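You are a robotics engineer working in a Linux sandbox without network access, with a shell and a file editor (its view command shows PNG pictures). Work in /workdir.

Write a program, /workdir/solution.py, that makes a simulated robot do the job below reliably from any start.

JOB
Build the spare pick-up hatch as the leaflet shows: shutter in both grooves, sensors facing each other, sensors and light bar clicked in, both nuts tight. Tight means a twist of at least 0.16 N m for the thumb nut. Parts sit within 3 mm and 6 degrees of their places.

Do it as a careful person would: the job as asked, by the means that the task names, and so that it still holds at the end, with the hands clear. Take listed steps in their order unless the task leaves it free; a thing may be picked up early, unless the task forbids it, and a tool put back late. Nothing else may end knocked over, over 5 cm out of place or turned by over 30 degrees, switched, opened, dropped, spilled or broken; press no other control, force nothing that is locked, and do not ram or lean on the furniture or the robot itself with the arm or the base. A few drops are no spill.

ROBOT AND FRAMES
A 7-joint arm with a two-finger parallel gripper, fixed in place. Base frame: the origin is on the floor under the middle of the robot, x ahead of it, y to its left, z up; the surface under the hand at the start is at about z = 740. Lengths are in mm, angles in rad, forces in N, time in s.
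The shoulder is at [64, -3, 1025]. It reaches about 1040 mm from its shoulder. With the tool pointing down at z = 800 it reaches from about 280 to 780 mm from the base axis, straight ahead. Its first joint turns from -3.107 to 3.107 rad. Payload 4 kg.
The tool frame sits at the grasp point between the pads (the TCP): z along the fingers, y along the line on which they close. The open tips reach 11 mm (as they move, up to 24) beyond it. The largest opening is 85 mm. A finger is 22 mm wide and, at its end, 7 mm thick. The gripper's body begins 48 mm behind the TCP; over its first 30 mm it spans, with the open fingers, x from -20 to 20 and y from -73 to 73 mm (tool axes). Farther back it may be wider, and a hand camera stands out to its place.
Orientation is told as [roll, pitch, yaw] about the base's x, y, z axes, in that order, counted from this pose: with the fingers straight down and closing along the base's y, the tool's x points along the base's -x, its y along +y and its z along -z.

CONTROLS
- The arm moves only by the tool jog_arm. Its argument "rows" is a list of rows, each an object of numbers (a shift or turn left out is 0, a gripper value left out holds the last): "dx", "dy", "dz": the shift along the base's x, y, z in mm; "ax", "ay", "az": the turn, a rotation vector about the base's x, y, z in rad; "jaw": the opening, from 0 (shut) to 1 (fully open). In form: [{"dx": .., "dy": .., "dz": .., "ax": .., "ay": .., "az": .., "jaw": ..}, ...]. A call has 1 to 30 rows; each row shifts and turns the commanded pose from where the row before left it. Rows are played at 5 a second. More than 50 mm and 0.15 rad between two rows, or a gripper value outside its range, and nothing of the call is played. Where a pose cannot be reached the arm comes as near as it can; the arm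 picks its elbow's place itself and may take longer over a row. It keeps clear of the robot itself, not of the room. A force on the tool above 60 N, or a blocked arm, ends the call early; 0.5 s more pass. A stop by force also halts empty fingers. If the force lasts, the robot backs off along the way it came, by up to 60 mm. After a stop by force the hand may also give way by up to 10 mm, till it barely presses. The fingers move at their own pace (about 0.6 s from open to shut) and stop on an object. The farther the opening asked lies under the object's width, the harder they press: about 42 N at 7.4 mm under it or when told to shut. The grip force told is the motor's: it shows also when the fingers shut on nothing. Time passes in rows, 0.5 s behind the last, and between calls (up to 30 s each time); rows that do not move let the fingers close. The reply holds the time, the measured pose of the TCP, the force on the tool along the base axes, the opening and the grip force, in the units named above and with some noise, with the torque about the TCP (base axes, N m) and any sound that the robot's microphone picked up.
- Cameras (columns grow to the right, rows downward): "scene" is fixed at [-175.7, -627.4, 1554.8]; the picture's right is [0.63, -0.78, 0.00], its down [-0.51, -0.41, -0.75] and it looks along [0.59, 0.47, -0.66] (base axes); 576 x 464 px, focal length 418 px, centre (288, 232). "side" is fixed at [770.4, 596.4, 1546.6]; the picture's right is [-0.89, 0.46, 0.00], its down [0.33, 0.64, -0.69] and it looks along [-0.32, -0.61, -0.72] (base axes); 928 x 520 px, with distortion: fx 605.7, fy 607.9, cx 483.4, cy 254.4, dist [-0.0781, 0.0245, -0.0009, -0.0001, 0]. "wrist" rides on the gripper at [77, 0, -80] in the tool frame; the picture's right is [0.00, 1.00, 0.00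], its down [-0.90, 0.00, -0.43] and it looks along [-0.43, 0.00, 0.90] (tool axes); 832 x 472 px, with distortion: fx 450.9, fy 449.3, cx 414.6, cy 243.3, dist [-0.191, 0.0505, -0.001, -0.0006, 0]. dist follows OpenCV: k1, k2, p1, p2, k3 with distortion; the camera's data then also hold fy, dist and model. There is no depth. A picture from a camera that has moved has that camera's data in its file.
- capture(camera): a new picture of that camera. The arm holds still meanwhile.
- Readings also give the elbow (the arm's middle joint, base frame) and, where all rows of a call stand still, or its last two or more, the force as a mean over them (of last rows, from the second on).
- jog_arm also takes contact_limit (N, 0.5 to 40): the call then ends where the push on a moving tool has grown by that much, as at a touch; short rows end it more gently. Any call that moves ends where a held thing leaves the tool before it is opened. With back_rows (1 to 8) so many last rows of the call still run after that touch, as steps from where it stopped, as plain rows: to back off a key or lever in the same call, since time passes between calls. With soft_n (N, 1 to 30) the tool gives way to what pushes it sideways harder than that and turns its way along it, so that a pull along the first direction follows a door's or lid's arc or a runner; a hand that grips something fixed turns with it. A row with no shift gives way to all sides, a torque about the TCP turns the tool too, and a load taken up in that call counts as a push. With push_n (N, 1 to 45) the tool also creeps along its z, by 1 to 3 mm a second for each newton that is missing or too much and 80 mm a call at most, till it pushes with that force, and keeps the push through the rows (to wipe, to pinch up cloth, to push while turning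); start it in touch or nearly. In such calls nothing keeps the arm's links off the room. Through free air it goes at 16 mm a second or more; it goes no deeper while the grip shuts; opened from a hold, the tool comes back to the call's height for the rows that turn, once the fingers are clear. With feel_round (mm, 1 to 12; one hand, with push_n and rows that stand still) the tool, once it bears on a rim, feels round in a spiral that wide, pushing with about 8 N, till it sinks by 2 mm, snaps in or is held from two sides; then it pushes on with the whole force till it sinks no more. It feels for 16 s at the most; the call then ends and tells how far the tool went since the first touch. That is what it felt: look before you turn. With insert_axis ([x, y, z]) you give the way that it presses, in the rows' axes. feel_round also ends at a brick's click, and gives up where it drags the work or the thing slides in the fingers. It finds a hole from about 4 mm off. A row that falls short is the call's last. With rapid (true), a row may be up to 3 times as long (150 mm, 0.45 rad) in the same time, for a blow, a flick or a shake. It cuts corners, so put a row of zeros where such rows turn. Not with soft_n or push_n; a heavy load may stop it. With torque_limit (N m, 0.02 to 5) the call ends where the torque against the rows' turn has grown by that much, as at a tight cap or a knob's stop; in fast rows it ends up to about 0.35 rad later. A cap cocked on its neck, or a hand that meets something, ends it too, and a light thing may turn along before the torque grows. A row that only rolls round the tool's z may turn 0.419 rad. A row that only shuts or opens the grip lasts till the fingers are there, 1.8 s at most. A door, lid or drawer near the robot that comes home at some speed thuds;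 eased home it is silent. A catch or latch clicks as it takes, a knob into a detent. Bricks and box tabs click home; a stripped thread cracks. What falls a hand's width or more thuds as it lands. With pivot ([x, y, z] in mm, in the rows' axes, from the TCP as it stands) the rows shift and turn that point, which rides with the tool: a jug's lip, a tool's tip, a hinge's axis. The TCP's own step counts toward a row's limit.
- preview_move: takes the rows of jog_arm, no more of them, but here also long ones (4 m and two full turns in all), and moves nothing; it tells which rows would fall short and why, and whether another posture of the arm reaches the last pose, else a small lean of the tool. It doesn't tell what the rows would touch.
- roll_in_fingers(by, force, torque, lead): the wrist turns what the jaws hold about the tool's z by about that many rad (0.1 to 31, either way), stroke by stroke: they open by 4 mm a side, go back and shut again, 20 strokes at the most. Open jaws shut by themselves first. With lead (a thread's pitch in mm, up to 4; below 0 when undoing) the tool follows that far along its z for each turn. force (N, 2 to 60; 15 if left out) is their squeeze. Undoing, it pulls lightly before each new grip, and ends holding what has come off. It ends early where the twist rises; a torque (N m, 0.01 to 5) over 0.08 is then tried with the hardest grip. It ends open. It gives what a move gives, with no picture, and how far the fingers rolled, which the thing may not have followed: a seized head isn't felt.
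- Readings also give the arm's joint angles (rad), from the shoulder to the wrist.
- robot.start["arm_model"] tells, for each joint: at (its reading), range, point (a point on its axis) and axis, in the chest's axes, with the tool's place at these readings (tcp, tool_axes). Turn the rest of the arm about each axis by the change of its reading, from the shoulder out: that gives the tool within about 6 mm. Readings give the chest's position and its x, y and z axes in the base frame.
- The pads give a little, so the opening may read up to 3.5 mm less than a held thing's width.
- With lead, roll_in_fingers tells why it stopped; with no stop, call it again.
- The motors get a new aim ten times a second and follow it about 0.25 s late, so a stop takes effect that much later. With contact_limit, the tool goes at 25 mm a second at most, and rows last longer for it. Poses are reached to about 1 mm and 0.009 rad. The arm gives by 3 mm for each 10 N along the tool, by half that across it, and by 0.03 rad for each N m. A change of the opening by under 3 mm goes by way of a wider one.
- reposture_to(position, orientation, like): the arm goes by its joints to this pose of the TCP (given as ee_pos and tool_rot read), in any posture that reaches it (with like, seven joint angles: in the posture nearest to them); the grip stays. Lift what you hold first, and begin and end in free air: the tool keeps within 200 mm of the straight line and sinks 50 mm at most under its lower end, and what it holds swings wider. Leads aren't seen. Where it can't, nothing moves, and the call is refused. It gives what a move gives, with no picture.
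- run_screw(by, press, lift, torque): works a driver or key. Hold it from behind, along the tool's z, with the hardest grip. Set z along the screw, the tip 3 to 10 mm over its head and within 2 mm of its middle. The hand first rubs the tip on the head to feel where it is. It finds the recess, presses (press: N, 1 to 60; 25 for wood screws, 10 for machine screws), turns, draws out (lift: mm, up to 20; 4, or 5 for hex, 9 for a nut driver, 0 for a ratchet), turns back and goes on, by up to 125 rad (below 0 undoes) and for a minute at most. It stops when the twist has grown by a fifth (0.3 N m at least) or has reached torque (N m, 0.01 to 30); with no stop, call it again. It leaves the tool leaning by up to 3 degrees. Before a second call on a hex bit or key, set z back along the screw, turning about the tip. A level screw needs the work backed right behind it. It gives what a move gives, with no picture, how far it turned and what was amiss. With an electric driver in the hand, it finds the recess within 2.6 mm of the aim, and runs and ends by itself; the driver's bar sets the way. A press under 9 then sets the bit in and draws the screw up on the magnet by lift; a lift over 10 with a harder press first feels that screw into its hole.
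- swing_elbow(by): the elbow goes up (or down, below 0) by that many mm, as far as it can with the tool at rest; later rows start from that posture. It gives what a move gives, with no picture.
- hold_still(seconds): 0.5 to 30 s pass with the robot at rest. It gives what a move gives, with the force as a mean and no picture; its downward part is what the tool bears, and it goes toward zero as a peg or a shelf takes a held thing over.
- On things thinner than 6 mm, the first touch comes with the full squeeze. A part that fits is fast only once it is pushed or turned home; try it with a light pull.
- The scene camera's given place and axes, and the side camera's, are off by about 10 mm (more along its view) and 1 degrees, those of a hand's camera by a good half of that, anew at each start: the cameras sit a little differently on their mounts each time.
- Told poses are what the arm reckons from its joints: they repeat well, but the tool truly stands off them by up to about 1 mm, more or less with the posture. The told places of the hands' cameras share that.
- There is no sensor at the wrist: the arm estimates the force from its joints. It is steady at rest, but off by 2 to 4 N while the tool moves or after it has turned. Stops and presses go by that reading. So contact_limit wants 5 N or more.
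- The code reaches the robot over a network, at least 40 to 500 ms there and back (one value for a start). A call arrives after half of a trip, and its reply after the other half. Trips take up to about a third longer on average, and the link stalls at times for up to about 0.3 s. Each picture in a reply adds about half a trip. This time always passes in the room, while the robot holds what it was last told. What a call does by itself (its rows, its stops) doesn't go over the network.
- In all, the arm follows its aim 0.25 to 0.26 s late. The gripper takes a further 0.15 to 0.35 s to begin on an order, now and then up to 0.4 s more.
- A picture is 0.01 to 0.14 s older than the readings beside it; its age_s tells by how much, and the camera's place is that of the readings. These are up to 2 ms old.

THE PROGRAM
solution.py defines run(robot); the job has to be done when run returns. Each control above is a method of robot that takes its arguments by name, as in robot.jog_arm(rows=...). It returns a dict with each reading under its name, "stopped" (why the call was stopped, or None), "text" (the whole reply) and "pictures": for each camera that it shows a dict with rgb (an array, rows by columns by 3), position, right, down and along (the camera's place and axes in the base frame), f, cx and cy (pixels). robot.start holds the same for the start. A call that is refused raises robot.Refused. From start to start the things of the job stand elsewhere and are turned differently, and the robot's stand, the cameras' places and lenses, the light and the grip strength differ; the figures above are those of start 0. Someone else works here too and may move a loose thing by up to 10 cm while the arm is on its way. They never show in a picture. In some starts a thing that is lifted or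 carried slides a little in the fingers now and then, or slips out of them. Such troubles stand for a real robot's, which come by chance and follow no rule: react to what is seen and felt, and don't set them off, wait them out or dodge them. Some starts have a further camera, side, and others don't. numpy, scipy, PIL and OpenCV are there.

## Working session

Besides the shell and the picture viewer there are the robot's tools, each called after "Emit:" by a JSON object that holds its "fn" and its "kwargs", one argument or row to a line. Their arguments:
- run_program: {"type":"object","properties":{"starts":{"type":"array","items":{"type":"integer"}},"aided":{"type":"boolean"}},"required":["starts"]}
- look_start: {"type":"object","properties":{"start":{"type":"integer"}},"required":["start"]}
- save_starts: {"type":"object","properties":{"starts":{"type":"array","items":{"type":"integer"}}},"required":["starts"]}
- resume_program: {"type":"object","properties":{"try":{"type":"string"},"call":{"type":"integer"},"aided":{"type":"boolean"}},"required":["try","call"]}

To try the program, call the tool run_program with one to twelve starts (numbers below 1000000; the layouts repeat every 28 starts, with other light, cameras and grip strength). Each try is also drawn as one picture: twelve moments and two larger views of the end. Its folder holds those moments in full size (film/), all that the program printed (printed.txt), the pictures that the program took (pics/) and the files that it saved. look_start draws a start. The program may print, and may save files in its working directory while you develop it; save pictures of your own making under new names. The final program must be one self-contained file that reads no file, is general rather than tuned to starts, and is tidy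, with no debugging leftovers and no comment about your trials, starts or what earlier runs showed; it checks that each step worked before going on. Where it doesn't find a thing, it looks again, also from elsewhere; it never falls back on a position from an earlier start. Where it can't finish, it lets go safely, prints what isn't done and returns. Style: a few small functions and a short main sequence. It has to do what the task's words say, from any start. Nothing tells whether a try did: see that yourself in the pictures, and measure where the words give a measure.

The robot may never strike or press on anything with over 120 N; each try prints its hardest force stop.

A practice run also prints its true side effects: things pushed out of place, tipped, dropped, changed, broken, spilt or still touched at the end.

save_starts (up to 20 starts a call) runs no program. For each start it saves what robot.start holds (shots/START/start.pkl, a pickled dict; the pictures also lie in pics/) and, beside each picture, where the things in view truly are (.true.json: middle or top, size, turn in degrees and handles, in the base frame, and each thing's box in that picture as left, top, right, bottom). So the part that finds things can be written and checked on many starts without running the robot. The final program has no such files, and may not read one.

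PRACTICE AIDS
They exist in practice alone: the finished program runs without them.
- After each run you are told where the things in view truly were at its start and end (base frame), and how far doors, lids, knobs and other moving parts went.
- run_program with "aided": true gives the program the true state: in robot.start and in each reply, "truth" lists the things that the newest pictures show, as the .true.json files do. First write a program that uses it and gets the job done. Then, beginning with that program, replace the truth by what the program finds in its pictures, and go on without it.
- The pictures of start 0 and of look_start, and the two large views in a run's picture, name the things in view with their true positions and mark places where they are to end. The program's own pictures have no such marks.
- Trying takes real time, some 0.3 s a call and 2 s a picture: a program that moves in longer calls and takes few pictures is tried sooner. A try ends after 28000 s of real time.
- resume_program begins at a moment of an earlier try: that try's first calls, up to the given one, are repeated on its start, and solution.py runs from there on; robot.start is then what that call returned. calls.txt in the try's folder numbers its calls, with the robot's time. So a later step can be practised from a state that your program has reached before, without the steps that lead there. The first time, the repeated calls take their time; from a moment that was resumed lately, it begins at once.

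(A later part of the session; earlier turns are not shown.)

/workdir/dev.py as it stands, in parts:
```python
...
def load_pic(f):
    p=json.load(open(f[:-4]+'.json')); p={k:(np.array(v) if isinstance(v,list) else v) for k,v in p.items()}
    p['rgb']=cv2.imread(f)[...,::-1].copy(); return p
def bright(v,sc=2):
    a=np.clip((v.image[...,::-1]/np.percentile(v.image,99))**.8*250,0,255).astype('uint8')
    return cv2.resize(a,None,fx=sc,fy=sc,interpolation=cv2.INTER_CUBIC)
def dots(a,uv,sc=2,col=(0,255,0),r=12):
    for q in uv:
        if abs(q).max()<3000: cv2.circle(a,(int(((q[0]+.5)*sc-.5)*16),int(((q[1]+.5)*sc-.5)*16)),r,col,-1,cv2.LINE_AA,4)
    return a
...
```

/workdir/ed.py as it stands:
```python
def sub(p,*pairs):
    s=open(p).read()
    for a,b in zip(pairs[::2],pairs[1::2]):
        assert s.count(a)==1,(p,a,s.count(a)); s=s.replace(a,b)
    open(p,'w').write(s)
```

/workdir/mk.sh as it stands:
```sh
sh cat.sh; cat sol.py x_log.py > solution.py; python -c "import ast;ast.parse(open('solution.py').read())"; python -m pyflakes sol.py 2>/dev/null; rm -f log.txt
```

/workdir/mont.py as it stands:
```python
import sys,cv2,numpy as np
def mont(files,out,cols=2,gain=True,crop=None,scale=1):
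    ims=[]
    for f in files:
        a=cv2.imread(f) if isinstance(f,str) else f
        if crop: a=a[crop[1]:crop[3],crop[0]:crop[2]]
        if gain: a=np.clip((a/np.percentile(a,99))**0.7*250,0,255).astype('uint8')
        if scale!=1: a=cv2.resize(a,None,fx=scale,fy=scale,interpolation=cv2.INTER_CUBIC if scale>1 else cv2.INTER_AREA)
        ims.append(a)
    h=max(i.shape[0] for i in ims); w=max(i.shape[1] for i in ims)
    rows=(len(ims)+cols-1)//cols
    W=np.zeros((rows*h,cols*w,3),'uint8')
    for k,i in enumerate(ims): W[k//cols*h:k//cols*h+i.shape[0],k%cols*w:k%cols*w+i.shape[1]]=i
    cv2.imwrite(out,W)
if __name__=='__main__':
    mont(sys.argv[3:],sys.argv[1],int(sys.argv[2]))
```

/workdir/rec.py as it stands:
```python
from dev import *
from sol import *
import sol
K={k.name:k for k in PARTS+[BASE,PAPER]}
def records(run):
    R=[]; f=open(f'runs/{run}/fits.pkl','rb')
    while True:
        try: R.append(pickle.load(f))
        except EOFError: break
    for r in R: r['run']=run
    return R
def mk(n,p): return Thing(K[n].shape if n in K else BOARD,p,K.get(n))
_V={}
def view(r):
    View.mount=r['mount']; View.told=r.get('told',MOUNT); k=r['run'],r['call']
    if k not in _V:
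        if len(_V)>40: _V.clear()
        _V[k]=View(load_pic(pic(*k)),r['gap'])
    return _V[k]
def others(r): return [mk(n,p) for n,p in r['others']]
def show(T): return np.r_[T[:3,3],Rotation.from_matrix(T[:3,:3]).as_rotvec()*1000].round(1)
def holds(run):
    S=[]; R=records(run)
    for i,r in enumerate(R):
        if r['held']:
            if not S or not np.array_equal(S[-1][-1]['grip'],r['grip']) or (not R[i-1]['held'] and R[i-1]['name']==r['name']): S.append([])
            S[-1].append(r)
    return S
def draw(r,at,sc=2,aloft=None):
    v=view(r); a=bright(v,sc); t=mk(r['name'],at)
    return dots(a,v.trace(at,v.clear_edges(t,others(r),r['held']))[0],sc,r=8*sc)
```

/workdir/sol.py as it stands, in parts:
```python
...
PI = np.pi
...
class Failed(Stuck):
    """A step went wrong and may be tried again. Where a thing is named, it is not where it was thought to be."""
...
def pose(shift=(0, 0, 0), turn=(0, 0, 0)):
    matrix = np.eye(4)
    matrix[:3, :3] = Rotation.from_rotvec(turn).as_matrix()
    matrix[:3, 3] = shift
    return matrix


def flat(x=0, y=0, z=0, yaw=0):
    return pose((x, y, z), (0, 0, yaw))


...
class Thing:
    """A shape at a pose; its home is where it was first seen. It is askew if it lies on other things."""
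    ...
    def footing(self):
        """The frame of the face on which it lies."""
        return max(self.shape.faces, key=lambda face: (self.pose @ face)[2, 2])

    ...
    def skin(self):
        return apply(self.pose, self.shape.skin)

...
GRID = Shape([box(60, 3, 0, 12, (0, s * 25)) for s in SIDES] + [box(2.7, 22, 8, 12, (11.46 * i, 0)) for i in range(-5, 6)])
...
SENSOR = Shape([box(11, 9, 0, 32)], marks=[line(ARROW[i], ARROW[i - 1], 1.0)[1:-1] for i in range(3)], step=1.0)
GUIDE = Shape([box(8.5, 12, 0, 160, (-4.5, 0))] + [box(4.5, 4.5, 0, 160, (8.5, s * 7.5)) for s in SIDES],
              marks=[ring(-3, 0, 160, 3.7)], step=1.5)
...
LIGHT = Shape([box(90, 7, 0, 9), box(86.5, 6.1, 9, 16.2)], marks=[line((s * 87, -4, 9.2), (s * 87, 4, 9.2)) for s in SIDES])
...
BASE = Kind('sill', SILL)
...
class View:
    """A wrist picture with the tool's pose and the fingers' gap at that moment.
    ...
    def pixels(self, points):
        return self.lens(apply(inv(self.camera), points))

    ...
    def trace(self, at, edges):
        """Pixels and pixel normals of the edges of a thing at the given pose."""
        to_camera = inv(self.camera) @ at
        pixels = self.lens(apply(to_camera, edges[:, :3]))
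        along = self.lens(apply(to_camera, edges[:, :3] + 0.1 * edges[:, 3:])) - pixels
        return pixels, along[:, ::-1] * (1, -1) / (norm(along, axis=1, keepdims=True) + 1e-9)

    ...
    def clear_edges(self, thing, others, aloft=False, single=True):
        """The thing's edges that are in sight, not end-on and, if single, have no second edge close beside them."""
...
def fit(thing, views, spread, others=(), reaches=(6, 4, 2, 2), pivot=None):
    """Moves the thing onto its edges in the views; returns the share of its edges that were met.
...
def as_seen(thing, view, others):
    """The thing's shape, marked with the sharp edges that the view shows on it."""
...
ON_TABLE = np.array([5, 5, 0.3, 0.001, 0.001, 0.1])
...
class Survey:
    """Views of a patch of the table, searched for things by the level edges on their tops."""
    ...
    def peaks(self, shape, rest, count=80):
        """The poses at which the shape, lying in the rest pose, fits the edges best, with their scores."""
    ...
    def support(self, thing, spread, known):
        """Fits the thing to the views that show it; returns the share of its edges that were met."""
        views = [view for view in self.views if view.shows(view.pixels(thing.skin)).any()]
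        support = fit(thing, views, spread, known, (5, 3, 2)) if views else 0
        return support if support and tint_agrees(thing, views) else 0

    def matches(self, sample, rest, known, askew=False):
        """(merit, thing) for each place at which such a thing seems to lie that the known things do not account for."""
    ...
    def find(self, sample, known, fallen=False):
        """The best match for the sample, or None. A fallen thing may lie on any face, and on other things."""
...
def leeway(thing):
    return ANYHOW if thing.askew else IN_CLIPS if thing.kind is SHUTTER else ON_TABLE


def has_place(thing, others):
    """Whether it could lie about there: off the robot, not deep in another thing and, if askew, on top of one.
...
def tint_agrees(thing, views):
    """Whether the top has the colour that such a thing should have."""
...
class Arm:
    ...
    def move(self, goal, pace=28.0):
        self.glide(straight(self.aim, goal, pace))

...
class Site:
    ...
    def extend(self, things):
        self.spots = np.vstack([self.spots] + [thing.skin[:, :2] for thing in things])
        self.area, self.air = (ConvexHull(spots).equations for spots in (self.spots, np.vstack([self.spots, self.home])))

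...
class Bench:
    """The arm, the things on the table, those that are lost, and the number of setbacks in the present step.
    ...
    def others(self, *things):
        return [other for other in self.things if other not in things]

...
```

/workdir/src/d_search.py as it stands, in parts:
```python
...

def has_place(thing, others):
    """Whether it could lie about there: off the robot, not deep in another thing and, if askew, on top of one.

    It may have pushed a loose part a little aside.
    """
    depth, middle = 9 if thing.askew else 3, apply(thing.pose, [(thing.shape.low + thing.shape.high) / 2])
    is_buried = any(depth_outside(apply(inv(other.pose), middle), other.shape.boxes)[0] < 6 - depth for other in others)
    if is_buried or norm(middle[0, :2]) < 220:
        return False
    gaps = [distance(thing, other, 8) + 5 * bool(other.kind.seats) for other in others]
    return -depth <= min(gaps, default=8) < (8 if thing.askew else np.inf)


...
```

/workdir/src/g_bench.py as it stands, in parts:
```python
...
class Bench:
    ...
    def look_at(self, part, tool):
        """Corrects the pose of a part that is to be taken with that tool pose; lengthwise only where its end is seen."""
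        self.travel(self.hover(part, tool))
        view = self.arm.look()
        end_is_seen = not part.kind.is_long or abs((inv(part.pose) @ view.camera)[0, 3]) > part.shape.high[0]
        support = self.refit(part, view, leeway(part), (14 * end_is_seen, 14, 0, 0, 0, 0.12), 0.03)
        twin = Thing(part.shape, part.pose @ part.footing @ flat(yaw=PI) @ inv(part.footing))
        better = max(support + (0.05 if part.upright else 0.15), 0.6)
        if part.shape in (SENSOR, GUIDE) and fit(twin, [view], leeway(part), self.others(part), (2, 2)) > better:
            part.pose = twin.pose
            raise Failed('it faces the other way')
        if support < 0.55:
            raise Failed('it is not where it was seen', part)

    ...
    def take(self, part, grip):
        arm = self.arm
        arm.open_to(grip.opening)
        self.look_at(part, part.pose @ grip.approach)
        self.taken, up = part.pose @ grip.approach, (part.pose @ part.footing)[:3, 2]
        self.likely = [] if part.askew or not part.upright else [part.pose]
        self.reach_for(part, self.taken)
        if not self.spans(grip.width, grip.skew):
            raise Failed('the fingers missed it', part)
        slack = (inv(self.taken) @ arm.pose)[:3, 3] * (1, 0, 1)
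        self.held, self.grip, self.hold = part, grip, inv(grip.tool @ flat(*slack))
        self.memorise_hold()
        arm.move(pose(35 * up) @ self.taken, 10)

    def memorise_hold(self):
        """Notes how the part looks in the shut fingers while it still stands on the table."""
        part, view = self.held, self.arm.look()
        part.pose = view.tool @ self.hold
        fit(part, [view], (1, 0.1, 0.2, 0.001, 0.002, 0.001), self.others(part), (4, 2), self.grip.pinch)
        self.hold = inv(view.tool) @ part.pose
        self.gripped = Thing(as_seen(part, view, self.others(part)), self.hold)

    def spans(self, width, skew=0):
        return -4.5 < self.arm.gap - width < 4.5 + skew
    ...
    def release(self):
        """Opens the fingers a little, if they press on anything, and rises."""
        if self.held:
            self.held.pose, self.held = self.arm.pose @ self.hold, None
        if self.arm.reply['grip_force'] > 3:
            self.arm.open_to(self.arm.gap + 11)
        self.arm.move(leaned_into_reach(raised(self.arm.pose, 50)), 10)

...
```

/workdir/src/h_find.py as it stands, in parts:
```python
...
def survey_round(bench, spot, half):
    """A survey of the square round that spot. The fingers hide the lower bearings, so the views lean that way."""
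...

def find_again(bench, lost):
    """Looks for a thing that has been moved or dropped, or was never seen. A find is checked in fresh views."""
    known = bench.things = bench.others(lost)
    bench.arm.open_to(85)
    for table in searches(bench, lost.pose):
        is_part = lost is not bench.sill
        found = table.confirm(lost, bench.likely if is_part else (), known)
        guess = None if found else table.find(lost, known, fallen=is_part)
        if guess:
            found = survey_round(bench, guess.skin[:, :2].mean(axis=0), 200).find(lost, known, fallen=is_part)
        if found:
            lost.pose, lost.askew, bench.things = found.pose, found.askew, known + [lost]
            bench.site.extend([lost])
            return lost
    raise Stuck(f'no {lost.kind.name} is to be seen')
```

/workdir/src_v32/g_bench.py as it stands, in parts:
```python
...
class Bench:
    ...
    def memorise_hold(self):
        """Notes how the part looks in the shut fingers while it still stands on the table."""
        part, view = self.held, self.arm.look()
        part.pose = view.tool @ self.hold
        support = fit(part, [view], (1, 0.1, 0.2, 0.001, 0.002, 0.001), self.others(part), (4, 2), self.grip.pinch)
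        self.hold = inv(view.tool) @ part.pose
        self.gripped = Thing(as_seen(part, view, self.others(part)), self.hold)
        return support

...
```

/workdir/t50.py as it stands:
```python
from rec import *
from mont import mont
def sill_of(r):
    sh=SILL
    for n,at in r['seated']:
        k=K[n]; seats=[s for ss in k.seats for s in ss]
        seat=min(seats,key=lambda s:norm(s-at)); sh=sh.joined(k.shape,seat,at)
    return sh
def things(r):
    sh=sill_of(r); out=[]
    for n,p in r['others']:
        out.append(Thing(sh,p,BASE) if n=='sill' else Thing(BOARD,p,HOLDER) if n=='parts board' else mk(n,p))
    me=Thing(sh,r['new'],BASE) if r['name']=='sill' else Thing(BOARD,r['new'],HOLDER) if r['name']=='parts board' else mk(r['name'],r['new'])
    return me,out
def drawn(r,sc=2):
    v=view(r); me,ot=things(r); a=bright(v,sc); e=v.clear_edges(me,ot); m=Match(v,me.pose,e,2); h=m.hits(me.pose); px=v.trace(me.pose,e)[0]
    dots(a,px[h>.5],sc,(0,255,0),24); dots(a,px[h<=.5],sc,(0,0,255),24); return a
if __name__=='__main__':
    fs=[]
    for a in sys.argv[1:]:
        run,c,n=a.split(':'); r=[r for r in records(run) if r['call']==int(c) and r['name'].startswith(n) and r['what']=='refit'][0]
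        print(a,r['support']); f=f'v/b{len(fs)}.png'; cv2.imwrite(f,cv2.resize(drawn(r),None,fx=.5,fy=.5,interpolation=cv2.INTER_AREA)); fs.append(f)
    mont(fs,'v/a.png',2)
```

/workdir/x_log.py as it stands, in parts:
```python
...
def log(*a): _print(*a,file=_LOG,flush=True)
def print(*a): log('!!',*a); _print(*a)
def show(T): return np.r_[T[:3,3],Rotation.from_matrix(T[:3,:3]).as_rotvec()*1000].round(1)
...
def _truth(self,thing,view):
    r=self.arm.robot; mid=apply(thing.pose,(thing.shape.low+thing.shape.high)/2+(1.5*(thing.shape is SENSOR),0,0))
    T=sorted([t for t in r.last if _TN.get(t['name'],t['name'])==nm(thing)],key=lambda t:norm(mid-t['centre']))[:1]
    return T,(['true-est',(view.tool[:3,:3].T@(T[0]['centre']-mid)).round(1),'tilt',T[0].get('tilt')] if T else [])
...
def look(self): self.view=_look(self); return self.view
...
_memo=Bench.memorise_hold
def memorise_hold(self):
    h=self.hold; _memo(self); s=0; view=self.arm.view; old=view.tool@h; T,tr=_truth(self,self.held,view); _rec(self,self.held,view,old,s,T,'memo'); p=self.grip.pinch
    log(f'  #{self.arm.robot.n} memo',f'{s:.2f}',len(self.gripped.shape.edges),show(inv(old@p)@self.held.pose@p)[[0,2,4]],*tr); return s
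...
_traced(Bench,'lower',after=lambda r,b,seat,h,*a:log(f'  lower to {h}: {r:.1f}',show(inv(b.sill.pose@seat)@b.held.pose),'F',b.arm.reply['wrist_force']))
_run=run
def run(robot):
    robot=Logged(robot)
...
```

```bash
cd /workdir && cat ed.py && cp -r src src_v40 && python - <<'E'
from ed import sub
sub('src/h_find.py',
'''def find_again(bench, lost):''',
'''def follow_pushed(bench, table):
    """Finds anew the loose parts that this survey does not show in their places: a mishap may have pushed them."""
    for part in [thing for thing in bench.things if thing.kind.seats and not thing.kind.foot]:
        rest, spot = bench.others(part), part.pose[:2, 3]
        in_sight = sum(len(view.clear_edges(part, rest)) for view in table.views) > 120
        if in_sight and table.support(copy(part), leeway(part), rest) < 0.5:
            found = Survey(table.views, bench.table, spot - 150, spot + 150, rest).find(part, rest, fallen=True) or part
            part.pose, part.askew = found.pose, found.askew


def find_again(bench, lost):''',
'''            found = survey_round(bench, guess.skin[:, :2].mean(axis=0), 200).find(lost, known, fallen=is_part)
''',
'''            table = survey_round(bench, guess.skin[:, :2].mean(axis=0), 200)
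            found = table.find(lost, known, fallen=is_part)
''',
'''            bench.site.extend([lost])
''',
'''            bench.site.extend([lost])
            follow_pushed(bench, table)
''')
E
sh cat.sh; cat > t57.py <<'E'
from t50 import *
import re,time
runs=[d.split('/')[1] for d in sorted(glob.glob('runs/*/fits.pkl')) if d.split('/')[1][:3] in sys.argv[1].split(',')]
n=0;S_=[]
for run in runs:
    R=records(run); C=[int(l.split()[0]) for l in open(f'runs/{run}/calls.txt') if 'capture' in l]
    for name,c in re.findall(r'found again (.*?) call (\d+)',open(f'runs/{run}/log.txt').read())[:5]:
        c=int(c); nxt=[r for r in R if r['call']>c]
        if not nxt or nxt[0]['call']>c+8: continue
        r=nxt[0]; view(r); me,ot=things(r); me.pose=r['old']
        views=[View(load_pic(pic(run,k)),85.3) for k in [k for k in C if k<=c][-3:]]
        b=Bench.__new__(Bench); b.things=ot+[me]; b.table=[t for t in b.things if t.kind is BASE][0].pose[2,3]
        spot=me.pose[:2,3]; S=Survey(views,b.table,spot-200,spot+200,ot)
        for part in [t for t in ot if t.kind.seats and not t.kind.foot]:
            rest=b.others(part); k=sum(len(v.clear_edges(part,rest)) for v in views)
            if k>120:
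                s=S.support(copy(part),leeway(part),rest); S_.append(s)
                if s<.6: print('  low',run,c,name,'|',part.kind.name,k,round(s,2))
        old=[t.pose for t in b.things]; t0=time.time(); follow_pushed(b,S); n+=1
        for t,o in zip(b.things,old):
            if t.pose is not o: print(run,c,name,'moved',t.kind.name,show(o),'->',show(t.pose),t.askew,t.upright,round(time.time()-t0,1))
print(n,len(S_),np.percentile(S_,[0,5,25,50]))
E
time (python t57.py 029,030,031 > o1.txt &  python t57.py 032,040 > o2.txt; wait); cat o1.txt o2.txt
```

```text
def sub(p,*pairs):
    s=open(p).read()
    for a,b in zip(pairs[::2],pairs[1::2]):
        assert s.count(a)==1,(p,a,s.count(a)); s=s.replace(a,b)
    open(p,'w').write(s)
33 91 [0.63 0.76 0.91 0.96]
  low 040_start423 81 bay grid | head bar 334 0.4
  low 040_start423 81 bay grid | light bar 171 0
040_start423 81 bay grid moved head bar [551.2 161.8 740.    0.1  -0.2 800.6] -> [529.7 181.2 740.2   0.    0.  820.5] False True 32.7
040_start423 81 bay grid moved light bar [605.6 111.8 740.2  -0.    0.  426.9] -> [ 568.7  172.8  756.4 2877.6 1260.7   -0. ] False False 32.7
  low 040_start423 389 head bar | light bar 395 0
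040_start423 389 head bar moved light bar [605.6 111.8 740.2  -0.    0.  426.9] -> [ 565.2  171.   756.2 2882.2 1249.9    0.1] False False 14.4
33 86 [0.   0.79 0.88 0.95]
real	1m10.269s
user	1m36.271s
sys	0m0.763s
```

```bash
cd /workdir && cat > t58.py <<'E'
from t50 import *
runs=[d.split('/')[1] for d in sorted(glob.glob('runs/*/fits.pkl')) if d.split('/')[1][:3] in ('029','030','031','032','040')]
o=[]
for run in runs:
    for r in records(run):
        if r['name']=='bay grid' and (r['what']=='memo' or r['what']=='refit' and r['new'][2,3]<745):
            v=view(r); me,ot=things(r)
            a=fit(copy(me),[v],ON_TABLE,ot,(2,2)); tw=Thing(GRID,me.pose@pose((0,0,12),(PI,0,0)))
            b=fit(copy(tw),[v],ON_TABLE,ot,(2,2)); c=fit(copy(tw),[v],ON_TABLE,ot,(6,4,2,2))
            o.append((r['what'],round(max(b,c)-a,2),round(a,2),round(b,2),round(c,2),run,r['call']))
for w in ('refit','memo'):
    a=sorted([x for x in o if x[0]==w],key=lambda x:-x[1]); print(w,len(a),np.median([x[1] for x in a]))
    for x in a[:6]: print('  ',*x[1:])
E
python t58.py
```

```text
refit 39 -0.28
   0.16 0.74 0.59 0.9 040_start423 85
   -0.09 0.6 0.5 0.51 030_start81 44
   -0.17 0.86 0.69 0.64 040_start308 26
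   -0.18 0.9 0.66 0.71 032_start89 25
   -0.19 0.89 0.62 0.69 040_start423 26
   -0.21 0.88 0.66 0.67 031_start80 104
memo 40 -0.26
   0.13 0.58 0.5 0.71 040_start423 89
   0.08 0.34 0.38 0.42 040_start423 30
   -0.11 0.76 0.65 0.55 030_start81 72
   -0.13 0.8 0.57 0.66 031_start109 30
   -0.14 0.72 0.56 0.58 032_start37 29
   -0.19 0.8 0.57 0.61 030_start72 30
```

```bash
cd /workdir && cat > t59.py <<'E'
from t50 import *
run='040_start423'
R=records(run); r=[r for r in R if r['call']>389][0]; view(r); me,ot=things(r); me.pose=r['old']
views=[View(load_pic(pic(run,k)),85.3) for k in (385,387,389)]
L=[t for t in ot if t.kind.name=='light bar'][0]; rest=[t for t in ot if t is not L]+[me]
spot=L.pose[:2,3]; S=Survey(views,740,spot-150,spot+150,rest)
for i,face in enumerate(L.shape.faces):
    for m,t in list(S.matches(L,inv(face),rest))[:2]: print('  face',i,round(m,3),round(S.support(t,ON_TABLE,rest),2),show(t.pose))
for sc,at in S.peaks(LIGHT,np.eye(4))[:8]:
    t=Thing(LIGHT,at,L.kind); print(round(sc,2),show(at),has_place(t,rest),round(fit(t,views,ON_TABLE,rest,(5,3,2)),2),tint_agrees(t,views))
t=S.find(L,rest,True); fs=[]
for v in views[:2]:
    a=bright(v,3); dots(a,v.trace(t.pose,v.clear_edges(t,rest))[0],3,r=20); p=np.int32(v.pixels(t.skin).mean(axis=0)*3)
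    f=f'v/b{len(fs)}.png'; cv2.imwrite(f,a[max(p[1]-300,0):p[1]+300,p[0]-400:p[0]+400]); fs.append(f)
mont(fs,'v/a.png',2)
E
python t59.py; grep -i "light" runs/040_start423/printed.txt | cut -c1-300
```

```text
  face 5 0.156 0.69 [ 565.6  171.4  756.2 2881.2 1252.2    0.1]
0.43 [564.4 172.5 740.    0.    0.  780.9] True 0.77 False
0.38 [585.4 193.5 740.    0.    0.  840.9] True 0.66 False
0.29 [516.4 121.5 740.    0.    0.  780.9] True 0.61 False
0.16 [534.4 181.5 740.    0.    0.  840.9] False 0.0 False
0.1 [471.4 133.5 740.    0.    0.  840.9] False 0.77 False
0.09 [ 615.4   85.5  740.     0.     0.  2402.7] True 0.18 False
0.09 [459.4 217.5 740.    0.    0.  360.4] False 0.34 False
0.09 [ 531.4  259.5  740.     0.     0.  1922.1] False 0.35 False
Stopped: the head bar could not be put in its place. Not built in: head bar, thumb nut, thumb nut, light bar
```

View /workdir/v/a.png

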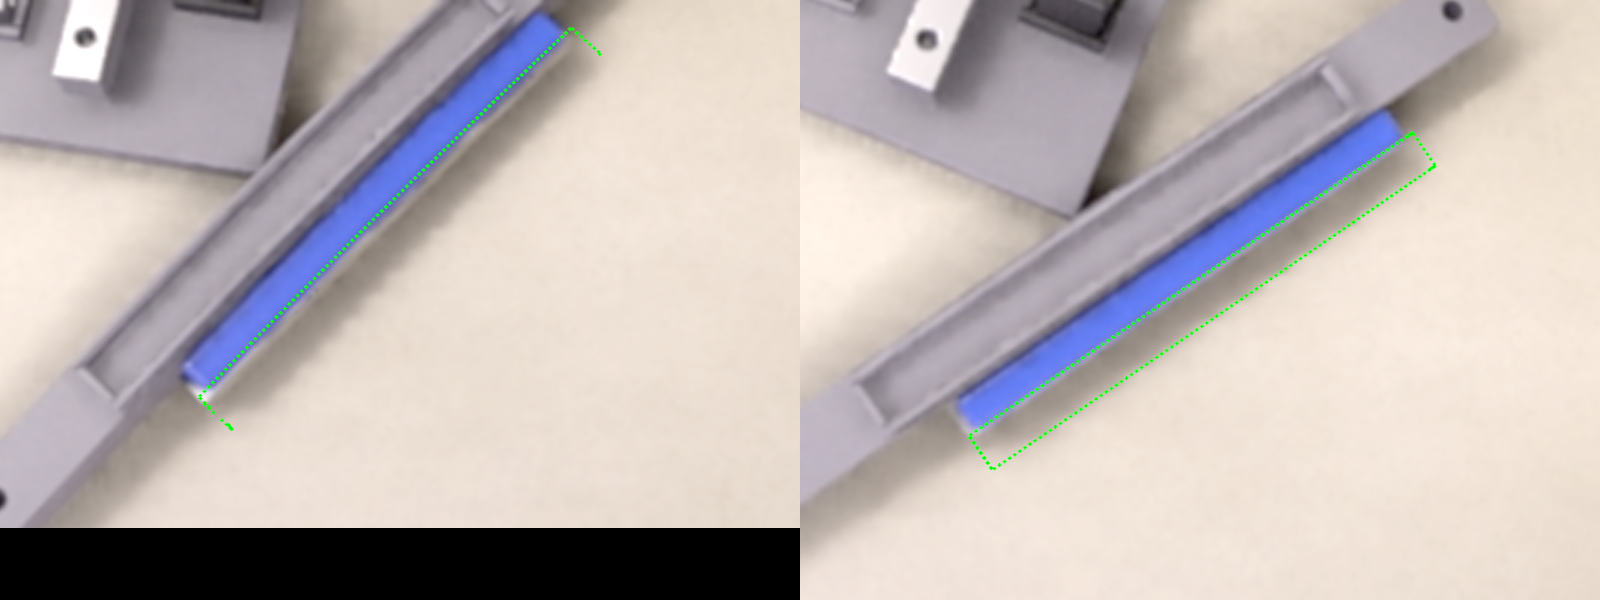

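```bash
cd /workdir && cat > t60.py <<'E'
from t50 import *
runs=[d.split('/')[1] for d in sorted(glob.glob('runs/*/fits.pkl')) if d.split('/')[1][:3] in sys.argv[1].split(',')]
o=[]
for run in runs:
    R=records(run)
    for i,r in enumerate(R):
        if r['name'] in('sender','receiver','door guide') and r['what']=='refit' and not (i and R[i-1]['name']=='sill' and R[i-1]['call']==r['call']):
            v=view(r); me,ot=things(r)
            tw=Thing(me.shape,me.pose@me.footing@flat(yaw=PI)@inv(me.footing))
            b=fit(copy(tw),[v],ON_TABLE,ot,(2,2)); c=fit(copy(tw),[v],ON_TABLE,ot)
            a=r['support']; better=max(a+(0.05 if me.upright else 0.15),0.6)
            o.append((b-a,c-a))
            if max(b,c)>better-.04: print(run,r['call'],r['name'],me.upright,round(a,2),round(b,2),round(c,2),b>better,c>better)
o=np.array(o); print(len(o),np.percentile(o,[5,50,95],axis=0).T)
E
(python t60.py 029,030,031 > o1.txt &  python t60.py 032,040 > o2.txt; wait); cat o1.txt o2.txt
```

```text
031_start61 79 sender True 0.0 0.81 0.82 True True
031_start61 97 sender True 0.0 0.4 0.8 False True
031_start61 115 sender True 0.0 0.78 0.85 True True
031_start61 133 sender True 0.0 0.82 0.83 True True
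031_start61 151 sender True 0.0 0.78 0.77 True True
031_start61 169 sender True 0.0 0.78 0.84 True True
77 [[-0.26 -0.15  0.78]
 [-0.25 -0.14  0.81]]
84 [[-0.31 -0.15  0.  ]
 [-0.32 -0.16  0.  ]]
```

```bash
cd /workdir && python - <<'E'
from ed import sub
sub('src/g_bench.py',
'''        twin = Thing(part.shape, part.pose @ part.footing @ flat(yaw=PI) @ inv(part.footing))
        better = max(support + (0.05 if part.upright else 0.15), 0.6)
        if part.shape in (SENSOR, GUIDE) and fit(twin, [view], leeway(part), self.others(part), (2, 2)) > better:
''',
'''        twin, better = half_turned(part), max(support + (0.05 if part.upright else 0.15), 0.6)
        if part.shape in (SENSOR, GUIDE, GRID) and fit(twin, [view], leeway(part), self.others(part)) > better:
''',
'''        self.memorise_hold()
        arm.move(pose(35 * up) @ self.taken, 10)
''',
'''        if self.memorise_hold() < 0.35 and self.likely and not part.kind.is_long:
            self.release()
            raise Failed('it has moved under the fingers', part)
        arm.move(pose(35 * up) @ self.taken, 10)
''',
'''        """Notes how the part looks in the shut fingers while it still stands on the table."""
''',
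'''        """Notes how the part looks in the shut fingers while it still stands; returns the share of its edges that were met."""
''',
'''        fit(part, [view], (1, 0.1, 0.2, 0.001, 0.002, 0.001), self.others(part), (4, 2), self.grip.pinch)
''',
'''        support = fit(part, [view], (1, 0.1, 0.2, 0.001, 0.002, 0.001), self.others(part), (4, 2), self.grip.pinch)
''',
'''        self.gripped = Thing(as_seen(part, view, self.others(part)), self.hold)
''',
'''        self.gripped = Thing(as_seen(part, view, self.others(part)), self.hold)
        return support
''')
sub('src/d_search.py',
'''def has_place(thing, others):''',
'''def half_turned(thing):
    """The thing as it is most easily mistaken: end for end or, if it is the grid, upside down."""
    middle = pose((thing.shape.low + thing.shape.high) / 2)
    axis = np.eye(3)[0] if thing.shape is GRID else thing.footing[:3, 2]
    return Thing(thing.shape, thing.pose @ middle @ pose(turn=PI * axis) @ inv(middle))


def has_place(thing, others):''')
sub('x_log.py',
"h=self.hold; _memo(self); s=0;","h=self.hold; s=_memo(self);",
"_run=run\n","""_take=Bench.take
def take(self,part,grip):
    _take(self,part,grip)
    if self.arm.robot.last and abs(grip.tool[0,3])>15:
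        v=self.arm.look(); log('  lifted off-centre',*_truth(self,part,v)[1])
Bench.take=take
_run=run
""")
E
sh mk.sh
```

```text
(no output)
```

Emit:
{"fn": "resume_program", "kwargs": {
  "try": "040_start423",
  "call": 68,
  "aided": true
}}

```text
start 423: the program ran to its end; ended at 582 s after 130 calls; force stops 1, the hardest at 76 N; side effects: none; picture: runs/041_start423/film.png
truly, at the start (base frame, mm): hatch sill middle [376.0, 300.0, 839.0], turned -10.0 degrees; door guide middle [226.0, 677.0, 832.0], turned -113.0 degrees; cup rail middle [772.0, 133.0, 747.0], turned 61.0 degrees; door guide middle [300.0, 628.0, 832.0], turned -133.0 degrees; cup rail middle [756.0, 37.0, 747.0], turned 61.0 degrees; bay grid middle [645.0, -28.0, 746.0], turned -88.0 degrees; shutter pane middle [298.0, 706.0, 828.0], turned -33.0 degrees; head bar middle [550.0, 162.0, 751.0], turned 46.0 degrees; beam sender middle [165.0, 403.0, 756.0], turned 105.0 degrees; beam receiver middle [-11.0, 507.0, 756.0], turned -17.0 degrees; thumb nut middle [54.0, 408.0, 746.0], turned -121.0 degrees; thumb nut middle [125.0, 558.0, 746.0], turned 126.0 degrees; light bar middle [604.0, 112.0, 748.0], turned 25.0 degrees
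truly, at the end (base frame, mm): hatch sill middle [376.0, 300.0, 839.0], turned -10.0 degrees; door guide middle [226.0, 677.0, 832.0], turned -113.0 degrees; cup rail middle [772.0, 133.0, 747.0], turned 61.0 degrees; door guide middle [300.0, 628.0, 832.0], turned -133.0 degrees; cup rail middle [756.0, 37.0, 747.0], turned 61.0 degrees; bay grid middle [639.0, 90.0, 800.0], turned 90.0 degrees; shutter pane middle [298.0, 706.0, 828.0], turned -33.0 degrees; head bar middle [528.0, 181.0, 751.0], turned 47.0 degrees; beam sender middle [165.0, 403.0, 756.0], turned 105.0 degrees; beam receiver middle [-11.0, 507.0, 756.0], turned -17.0 degrees; thumb nut middle [54.0, 408.0, 746.0], turned -121.0 degrees; thumb nut middle [125.0, 558.0, 746.0], turned 126.0 degrees; light bar middle [554.0, 180.0, 748.0], turned 47.0 degrees
bay grid: it faces the other way
bay grid: stopped in row 5: the force on the tool passed its limit at 76 N (the readings are from after the stop); the commanded pose is now the measured one
bay grid: stopped in row 5: the arm was blocked (hand on something outside); the commanded pose is now the measured one
bay grid: stopped in row 5: the arm was blocked (hand on something outside); the commanded pose is now the measured one
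bay grid: stopped in row 5: the arm was blocked (hand on something outside); the commanded pose is now the measured one
bay grid: stopped in row 5: the arm was blocked (hand on something outside); the commanded pose is now the measured one
bay grid: stopped in row 5: the arm was blocked (hand on something outside); the commanded pose is now the measured one
bay grid: stopped in row 5: the arm was blocked (hand on something outside); the commanded pose is now the measured one
bay grid: stopped in row 5: the arm was blocked (hand on something outside); the commanded pose is now the measured one
bay grid: stopped in row 5: the arm was blocked (hand on something outside); the commanded pose is now the measured one
bay grid: stopped in row 5: the arm was blocked (hand on something outside); the commanded pose is now the measured one
bay grid: stopped in row 5: the arm was blocked (hand on something outside); the commanded pose is now the measured one
Stopped: the bay grid could not be put in its place. Not built in: bay grid, cup rail, cup rail, sender, receiver, door guide, door guide, shutter, head bar, thumb nut, thumb nut, light bar
```

```bash
cd /workdir; cut -c1-330 runs/041_start423/log.txt | head -40; tail -42 runs/041_start423/all.txt | head -24
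```

```text
things [('sill', 378, 300, -11), ('leaflet', 781, 415, -50), ('head bar', 529, 181, 47), ('door guide', 302, 627, -134), ('door guide', 228, 676, -114), ('parts board', 279, 674, -34), ('shutter', 301, 705, -34), ('bay grid', 648, -59, 91), ('light bar', 556, 179, 47), ('cup rail', 774, 133, 151), ('cup rail', 758, 37, 151), ('s
== bay grid [ 647.8  -58.9  740.4   -0.     0.1 1581.9] call 23 t 206.2
  take w 56.0 80.0 tool [ 0.   0.  25.5] axis [ 0.  0. -1.] wrist [592.85   0.91  -1.46]
  #28 fit bay grid 0.62 [-0.1 -0.2 -0.1  0.   0.1  3.9] true-est [-2.1  1.9  0.3] tilt 180
!! bay grid: it faces the other way
== bay grid [ 648.2  -57.2  752.1 2195.1 2247.2   -0.2] call 29 t 257.4
  fetch to [  640.     96.    800.   1209.2 -1209.2  1209.2]
  take w 56.0 80.0 tool [ 51.9   0.  -12.4] axis [-0.71  0.    0.71] wrist [621.13   1.26   0.83]
  #33 fit bay grid 0.99 [-0.3 -0.6  0.2 -0.   0.  -1.2] true-est [ 0.6 -1.6 -0.1] tilt 180
  #38 memo 0.69 1056 [-0.3  0.2  0.3] true-est [ 0.5 -1.7 -0.1] tilt 180
  lifted off-centre true-est [-23.5  -1.5 -24.2] tilt 180
found again bay grid call 116 [ 611.9  856.9  768.  1465.7  667.7  667.7] up [0. 1. 0.] askew False [([639.0, 90.0, 800.0], 90, [740.0, 860.0])]
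  fetch to [  220.    444.    800.  -1209.2  1209.2  1209.2]
  take w 12.0 36.0 tool [-56.5  30.7   6. ] axis [ 0.82 -0.57  0.  ] wrist [714.23   0.32   2.51]
   #119 jog_ 9  558.7 [568.1, 796.7, 1064.1] F [-6.4, -9.4, -1.2] T [0.28, 0.1, 0.66] gap 39.1 0.3 stops so far: 1, the hardest at 76 N stopped in row 5: the force on the tool passed its limit at 76 N (the readings are from after the stop)
!! bay grid: stopped in row 5: the force on the tool passed its limit at 76 N (the readings are from after the stop); the commanded pose is now the measured one
   #120 jog_ 5  560.9 [568.4, 795.4, 1069.1] F [-1.6, -7.2, 2.4] T [0.48, 0.02, 0.53] gap 37.7 0.5 stops so far: 2, the hardest at 76 N stopped in row 5: the arm was blocked (hand on something outside)
!! bay grid: stopped in row 5: the arm was blocked (hand on something outside); the commanded pose is now the measured one
   #121 jog_ 5  563.0 [567.2, 795.5, 1072.8] F [-0.7, -7.1, 1.7] T [0.48, -0.01, 0.57] gap 37.2 0.6 stops so far: 3, the hardest at 76 N stopped in row 5: the arm was blocked (hand on something outside)
!! bay grid: stopped in row 5: the arm was blocked (hand on something outside); the commanded pose is now the measured one
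   #122 jog_ 5  565.2 [567.2, 795.0, 1077.6] F [-0.5, -5.6, 0.9] T [0.19, 0.01, 0.49] gap 37.2 0.3 stops so far: 4, the hardest at 76 N stopped in row 5: the arm was blocked (hand on something outside)
!! bay grid: stopped in row 5: the arm was blocked (hand on something outside); the commanded pose is now the measured one
   #123 jog_ 5  567.3 [566.8, 795.0, 1084.5] F [-1.7, -5.7, 1.6] T [0.47, -0.11, 0.23] gap 36.7 0.3 stops so far: 5, the hardest at 76 N stopped in row 5: the arm was blocked (hand on something outside)
!! bay grid: stopped in row 5: the arm was blocked (hand on something outside); the commanded pose is now the measured one
   #124 jog_ 5  569.5 [566.9, 794.4, 1091.5] F [-1.2, -6.6, 0.0] T [0.5, -0.15, 0.32] gap 36.7 0.7 stops so far: 6, the hardest at 76 N stopped in row 5: the arm was blocked (hand on something outside)
!! bay grid: stopped in row 5: the arm was blocked (hand on something outside); the commanded pose is now the measured one
   #125 jog_ 5  571.6 [566.5, 794.1, 1100.6] F [-0.9, -5.7, 0.6] T [0.32, -0.19, 0.44] gap 36.7 0.4 stops so far: 7, the hardest at 76 N stopped in row 5: the arm was blocked (hand on something outside)
!! bay grid: stopped in row 5: the arm was blocked (hand on something outside); the commanded pose is now the measured one
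   #126 jog_ 5  573.8 [566.3, 793.7, 1114.0] F [-0.6, -6.7, 2.4] T [0.31, -0.05, 0.45] gap 36.5 0.7 stops so far: 8, the hardest at 76 N stopped in row 5: the arm was blocked (hand on something outside)
!! bay grid: stopped in row 5: the arm was blocked (hand on something outside); the commanded pose is now the measured one
   #127 jog_ 5  576.0 [566.1, 793.9, 1124.0] F [-1.9, -6.9, 2.8] T [0.3, -0.14, 0.31] gap 36.5 1.1 stops so far: 9, the hardest at 76 N stopped in row 5: the arm was blocked (hand on something outside)
!! bay grid: stopped in row 5: the arm was blocked (hand on something outside); the commanded pose is now the measured one
   #128 jog_ 5  578.1 [566.1, 793.4, 1136.3] F [-3.7, -10.1, 0.9] T [0.72, -0.47, 0.46] gap 36.0 0.8 stops so far: 10, the hardest at 76 N stopped in row 5: the arm was blocked (hand on something outside)
!! bay grid: stopped in row 5: the arm was blocked (hand on something outside); the commanded pose is now the measured one
   #129 jog_ 5  580.3 [565.8, 792.9, 1140.5] F [1.5, -5.0, 0.5] T [0.38, -0.1, 0.69] gap 36.0 0.6 stops so far: 11, the hardest at 76 N stopped in row 5: the arm was blocked (hand on something outside)
!! bay grid: stopped in row 5: the arm was blocked (hand on something outside); the commanded pose is now the measured one
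!! Stopped: the bay grid could not be put in its place. Not built in: bay grid, cup rail, cup rail, sender, receiver, door guide, door guide, shutter, head bar, thumb nut, thumb nut, light bar
   #130 jog_ 5  581.9 [564.9, 793.6, 1185.2] F [-2.9, -6.3, -4.7] T [0.23, -0.03, 0.32] gap 35.5 0.1 stops so far: 11, the hardest at 76 N
wall 891 sim 581.9 cpu 249 calls 130 pics 48
63 jog_ 8 353.2 [505.6, 305.5, 1075.4] F [-2.1, -1.7, -3.1] gap 85.2 0.1 J [0.358, 0.635, -0.012, 0.962, -0.414, 1.67, 1.847]
65 jog_ 8 355.7 [405.1, 416.9, 1074.6] F [0.2, -1.8, -4.0] gap 85.2 0.0 J [0.59, 0.641, -0.112, 0.96, -0.361, 1.653, 1.817]
67 jog_ 8 358.2 [275.9, 496.0, 1074.8] F [0.9, -2.1, -2.7] gap 85.2 0.0 J [0.841, 0.649, -0.18, 0.951, -0.323, 1.653, 1.798]
69 jog_ 8 360.7 [131.6, 536.8, 1074.9] F [1.0, -2.6, -3.6] gap 85.2 0.1 J [1.087, 0.658, -0.244, 0.946, -0.291, 1.648, 1.773]
71 jog_ 8 363.2 [-18.9, 536.3, 1075.1] F [1.1, -3.3, -4.3] gap 85.2 0.1 J [1.344, 0.661, -0.304, 0.948, -0.251, 1.637, 1.745]
73 jog_ 30 400.1 [514.5, 22.9, 1075.1] F [-1.7, 0.6, -0.2] gap 85.2 0.0 J [-0.115, 0.403, 0.19, 1.356, -0.494, 1.557, 2.054]
74 jog_ 16 404.0 [425.4, -217.4, 1075.1] F [-1.9, 0.4, -1.0] gap 85.2 0.0 J [-0.522, 0.342, 0.461, 1.471, -0.552, 1.564, 2.166]
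76 jog_ 7 406.3 [486.3, -110.1, 1074.9] F [-2.0, -0.7, -2.4] gap 85.2 0.1 J [-0.332, 0.4, 0.326, 1.375, -0.522, 1.606, 2.079]
78 jog_ 7 408.6 [499.3, 11.8, 1074.9] F [-1.3, -2.1, -1.9] gap 85.2 0.1 J [-0.105, 0.389, 0.241, 1.379, -0.489, 1.583, 2.056]
80 jog_ 7 410.9 [479.8, 133.5, 1074.8] F [-1.1, -2.4, -1.0] gap 85.2 0.1 J [0.089, 0.389, 0.106, 1.374, -0.449, 1.562, 2.011]
82 jog_ 7 413.1 [427.4, 243.4, 1075.8] F [-1.2, -1.5, -2.7] gap 85.2 0.1 J [0.307, 0.394, 0.019, 1.363, -0.421, 1.559, 1.99]
84 jog_ 7 415.4 [346.1, 335.9, 1074.4] F [-0.9, -3.1, -1.9] gap 85.2 0.0 J [0.504, 0.401, -0.108, 1.361, -0.379, 1.541, 1.95]
86 jog_ 7 417.7 [242.5, 402.7, 1075.0] F [-0.2, -1.9, -3.9] gap 85.2 0.1 J [0.705, 0.412, -0.237, 1.354, -0.33, 1.525, 1.904]
88 jog_ 7 420.0 [124.1, 436.9, 1075.0] F [0.4, -2.5, -3.8] gap 85.2 0.0 J [0.925, 0.417, -0.328, 1.356, -0.298, 1.51, 1.868]
90 jog_ 7 422.3 [1.6, 438.4, 1075.0] F [0.5, -2.9, -4.3] gap 85.2 0.0 J [1.154, 0.433, -0.412, 1.347, -0.264, 1.508, 1.841]
92 jog_ 30 459.1 [552.8, -42.4, 1081.6] F [-1.1, -0.4, -0.8] gap 85.2 0.0 J [-0.229, 0.342, 0.251, 1.468, -0.625, 1.342, 2.236]
93 jog_ 13 462.4 [499.8, -253.7, 1082.4] F [-1.9, -0.6, -1.8] gap 85.2 0.0 J [-0.546, 0.339, 0.426, 1.51, -0.728, 1.302, 2.34]
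95 jog_ 8 464.9 [583.4, -127.5, 1078.1] F [-2.6, -1.4, -0.6] gap 85.2 0.0 J [-0.318, 0.452, 0.337, 1.316, -0.67, 1.398, 2.203]
97 jog_ 11 468.0 [673.3, 30.1, 1074.3] F [-1.7, -0.8, -2.3] gap 85.2 0.1 J [-0.106, 0.834, 0.22, 0.593, -0.609, 1.812, 1.824]
99 jog_ 9 470.7 [656.1, 203.8, 1075.9] F [-1.0, 0.1, -1.1] gap 85.2 0.0 J [0.143, 0.955, 0.141, 0.33, -0.581, 1.937, 1.705]
101 jog_ 9 473.4 [576.1, 360.8, 1075.3] F [-1.0, -1.4, -2.3] gap 85.2 0.0 J [0.428, 0.953, 0.159, 0.339, -0.593, 1.934, 1.709]
103 jog_ 9 476.1 [457.1, 489.5, 1074.8] F [0.3, -0.7, -3.6] gap 85.2 0.1 J [0.698, 0.949, 0.11, 0.346, -0.552, 1.922, 1.7]
105 jog_ 9 478.8 [307.3, 580.6, 1074.9] F [-0.4, -2.3, -3.2] gap 85.2 0.1 J [0.969, 0.972, 0.059, 0.298, -0.515, 1.946, 1.684]
107 jog_ 9 481.5 [138.5, 626.6, 1074.5] F [0.8, -2.2, -4.5] gap 85.2 0.1 J [1.248, 0.963, 0.08, 0.321, -0.536, 1.932, 1.696]
```

View /workdir/runs/041_start423/film.png

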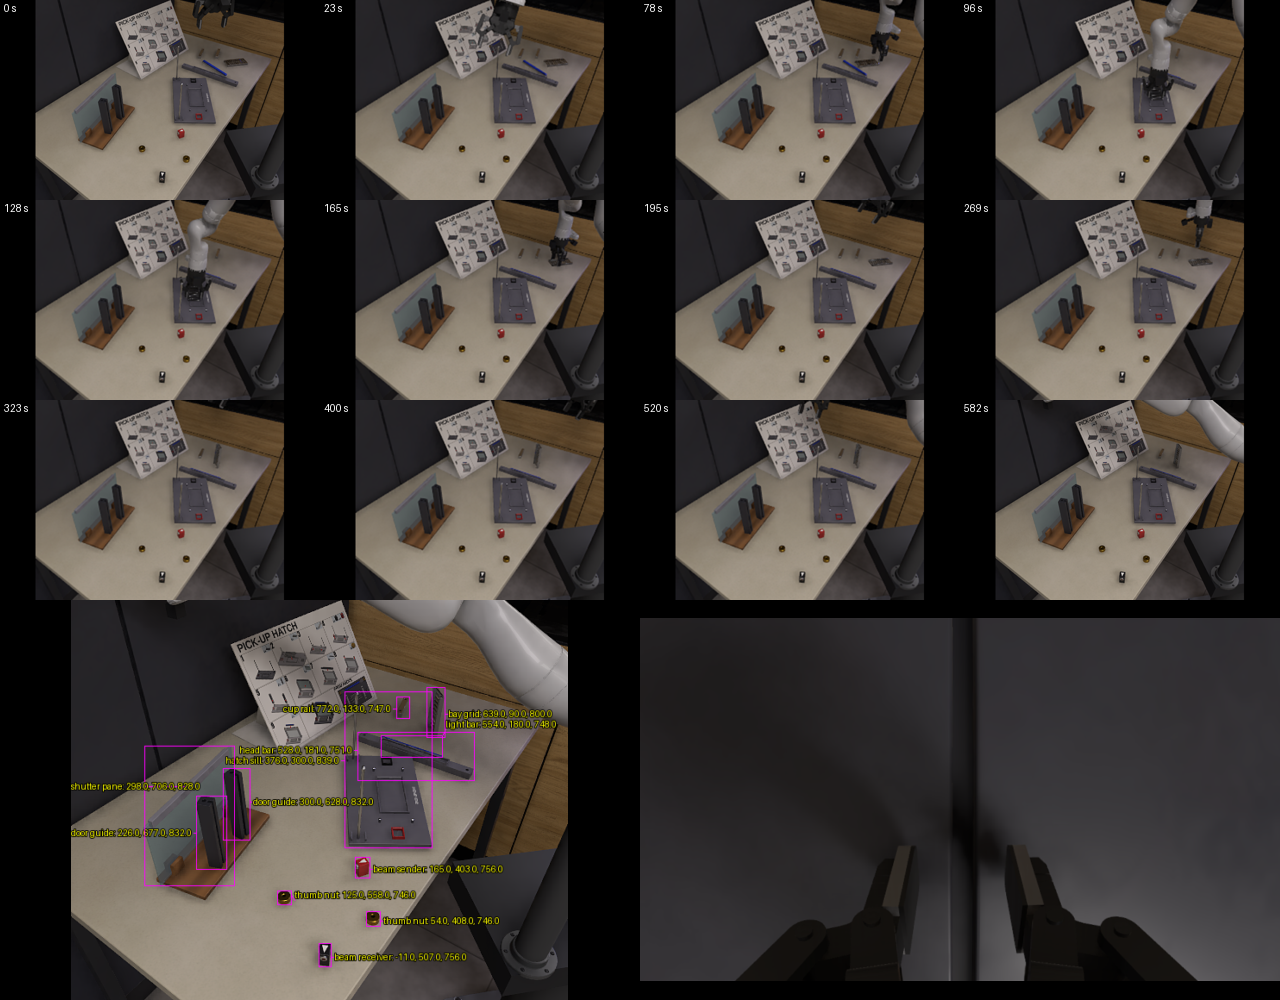

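```bash
cd /workdir && grep capture runs/041_start423/calls.txt | awk '{printf "%s ",$1}'; echo; head -3 runs/041_start423/calls.txt; ls runs/041_start423/pics/*.png | wc -l; cat > t61.py <<'E'
from t50 import *
run='041_start423'
R=records(run); r=[r for r in R if r['call']==33][0]
C=[int(l.split()[0]) for l in open(f'runs/{run}/calls.txt') if 'capture' in l]
F=[f for f in sorted(glob.glob(f'runs/{run}/pics/*.png')) if '/000_' not in f]
print(len(C),len(F),C[-50:])
E
python t61.py; sed -n 22,40p runs/041_start423/all.txt | cut -c1-100
```

```text
5 7 9 11 13 15 17 19 21 26 30 33 35 38 41 43 45 48 51 53 55 58 61 69 70 75 77 79 81 83 85 87 89 91 96 101 106 108 118 120 122 124 126 128 130 132 134 136 138 140 143 145 147 149 151 153 155 157 159 162 164 166 168 170 172 174 176 178 180 182 184 
1 1.0 s jog_arm
2 1.9 s jog_arm
3 4.1 s reposture_to
48
71 48 [58, 61, 69, 70, 75, 77, 79, 81, 83, 85, 87, 89, 91, 96, 101, 106, 108, 118, 120, 122, 124, 126, 128, 130, 132, 134, 136, 138, 140, 143, 145, 147, 149, 151, 153, 155, 157, 159, 162, 164, 166, 168, 170, 172, 174, 176, 178, 180, 182, 184]
35 jog_ 2 276.1 [645.3, -5.1, 789.1] F [0.5, 0.0, -0.5] gap 80.4 0.0 J [0.522, 1.133, 0.37, 1.164, 0
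36 jog_ 7 278.1 [644.8, -5.4, 765.4] F [0.6, -0.5, 0.4] gap 80.4 0.0 J [0.52, 1.173, 0.365, 1.161, 0
37 jog_ 2 280.1 [645.2, -5.0, 765.7] F [-0.1, -0.1, 0.7] gap 55.9 25.3 J [0.522, 1.171, 0.367, 1.164
39 jog_ 4 281.9 [645.0, -5.1, 800.1] F [-1.3, -0.9, -1.5] gap 55.9 25.9 J [0.52, 1.11, 0.365, 1.175,
41 jog_ 30 288.9 [643.4, 74.0, 917.3] F [-2.6, -2.3, 0.4] gap 55.9 24.9 J [0.77, 1.115, 0.869, 0.932
42 jog_ 16 292.8 [638.9, 110.0, 917.9] F [-0.9, -2.8, 0.8] gap 55.9 25.6 J [0.84, 1.201, 1.07, 0.845
43 jog_ 8 295.0 [638.7, 110.1, 886.8] F [0.0, 0.0, -3.3] gap 55.9 26.4 J [0.846, 1.237, 1.054, 0.876
44 jog_ 20 299.9 [638.7, 109.6, 853.0] F [-0.9, -1.9, 0.4] gap 55.9 25.3 J [0.853, 1.286, 1.059, 0.8
45 jog_ 2 301.2 [638.7, 109.6, 853.0] F [-0.4, -1.0, 0.3] gap 67.7 0.1 J [0.853, 1.288, 1.059, 0.899
46 jog_ 5 302.8 [638.5, 109.9, 903.5] F [-0.3, -0.2, 1.4] gap 67.7 0.0 J [0.848, 1.22, 1.073, 0.866,
47 jog_ 2 304.3 [638.5, 109.9, 903.2] F [-0.8, 0.4, 0.8] gap 85.2 0.1 J [0.848, 1.22, 1.073, 0.864, 
48 jog_ 30 311.1 [620.1, -18.1, 1080.5] F [-1.0, 2.5, -0.4] gap 85.2 0.1 J [0.412, 0.667, 0.724, 0.9
49 jog_ 29 317.6 [552.2, -169.3, 1080.4] F [-2.4, -1.1, -0.7] gap 85.2 0.1 J [-0.48, 0.379, 0.232, 1
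51 jog_ 8 320.1 [581.6, -35.9, 1074.8] F [-0.4, -0.8, 0.0] gap 85.2 0.0 J [-0.229, 0.553, 0.182, 1.1
53 jog_ 10 323.0 [674.0, 127.5, 1074.6] F [-1.1, -0.5, -2.7] gap 85.2 0.0 J [0.009, 0.955, 0.082, 0.
55 jog_ 21 343.2 [474.6, -241.0, 1076.5] F [-1.9, -0.3, 0.2] gap 85.2 0.0 J [-0.613, 0.375, 0.321, 1
57 jog_ 8 345.7 [539.1, -119.5, 1076.7] F [-0.5, -0.8, -2.0] gap 85.2 0.2 J [-0.382, 0.428, 0.239, 1
59 jog_ 8 348.2 [599.7, 22.8, 1074.4] F [-2.3, -0.7, -1.8] gap 85.2 0.1 J [-0.141, 0.637, 0.124, 0.9
61 jog_ 8 350.7 [572.1, 169.8, 1075.0] F [-2.3, -1.0, -2.3] gap 85.2 0.1 J [0.103, 0.637, 0.052, 0.9
```

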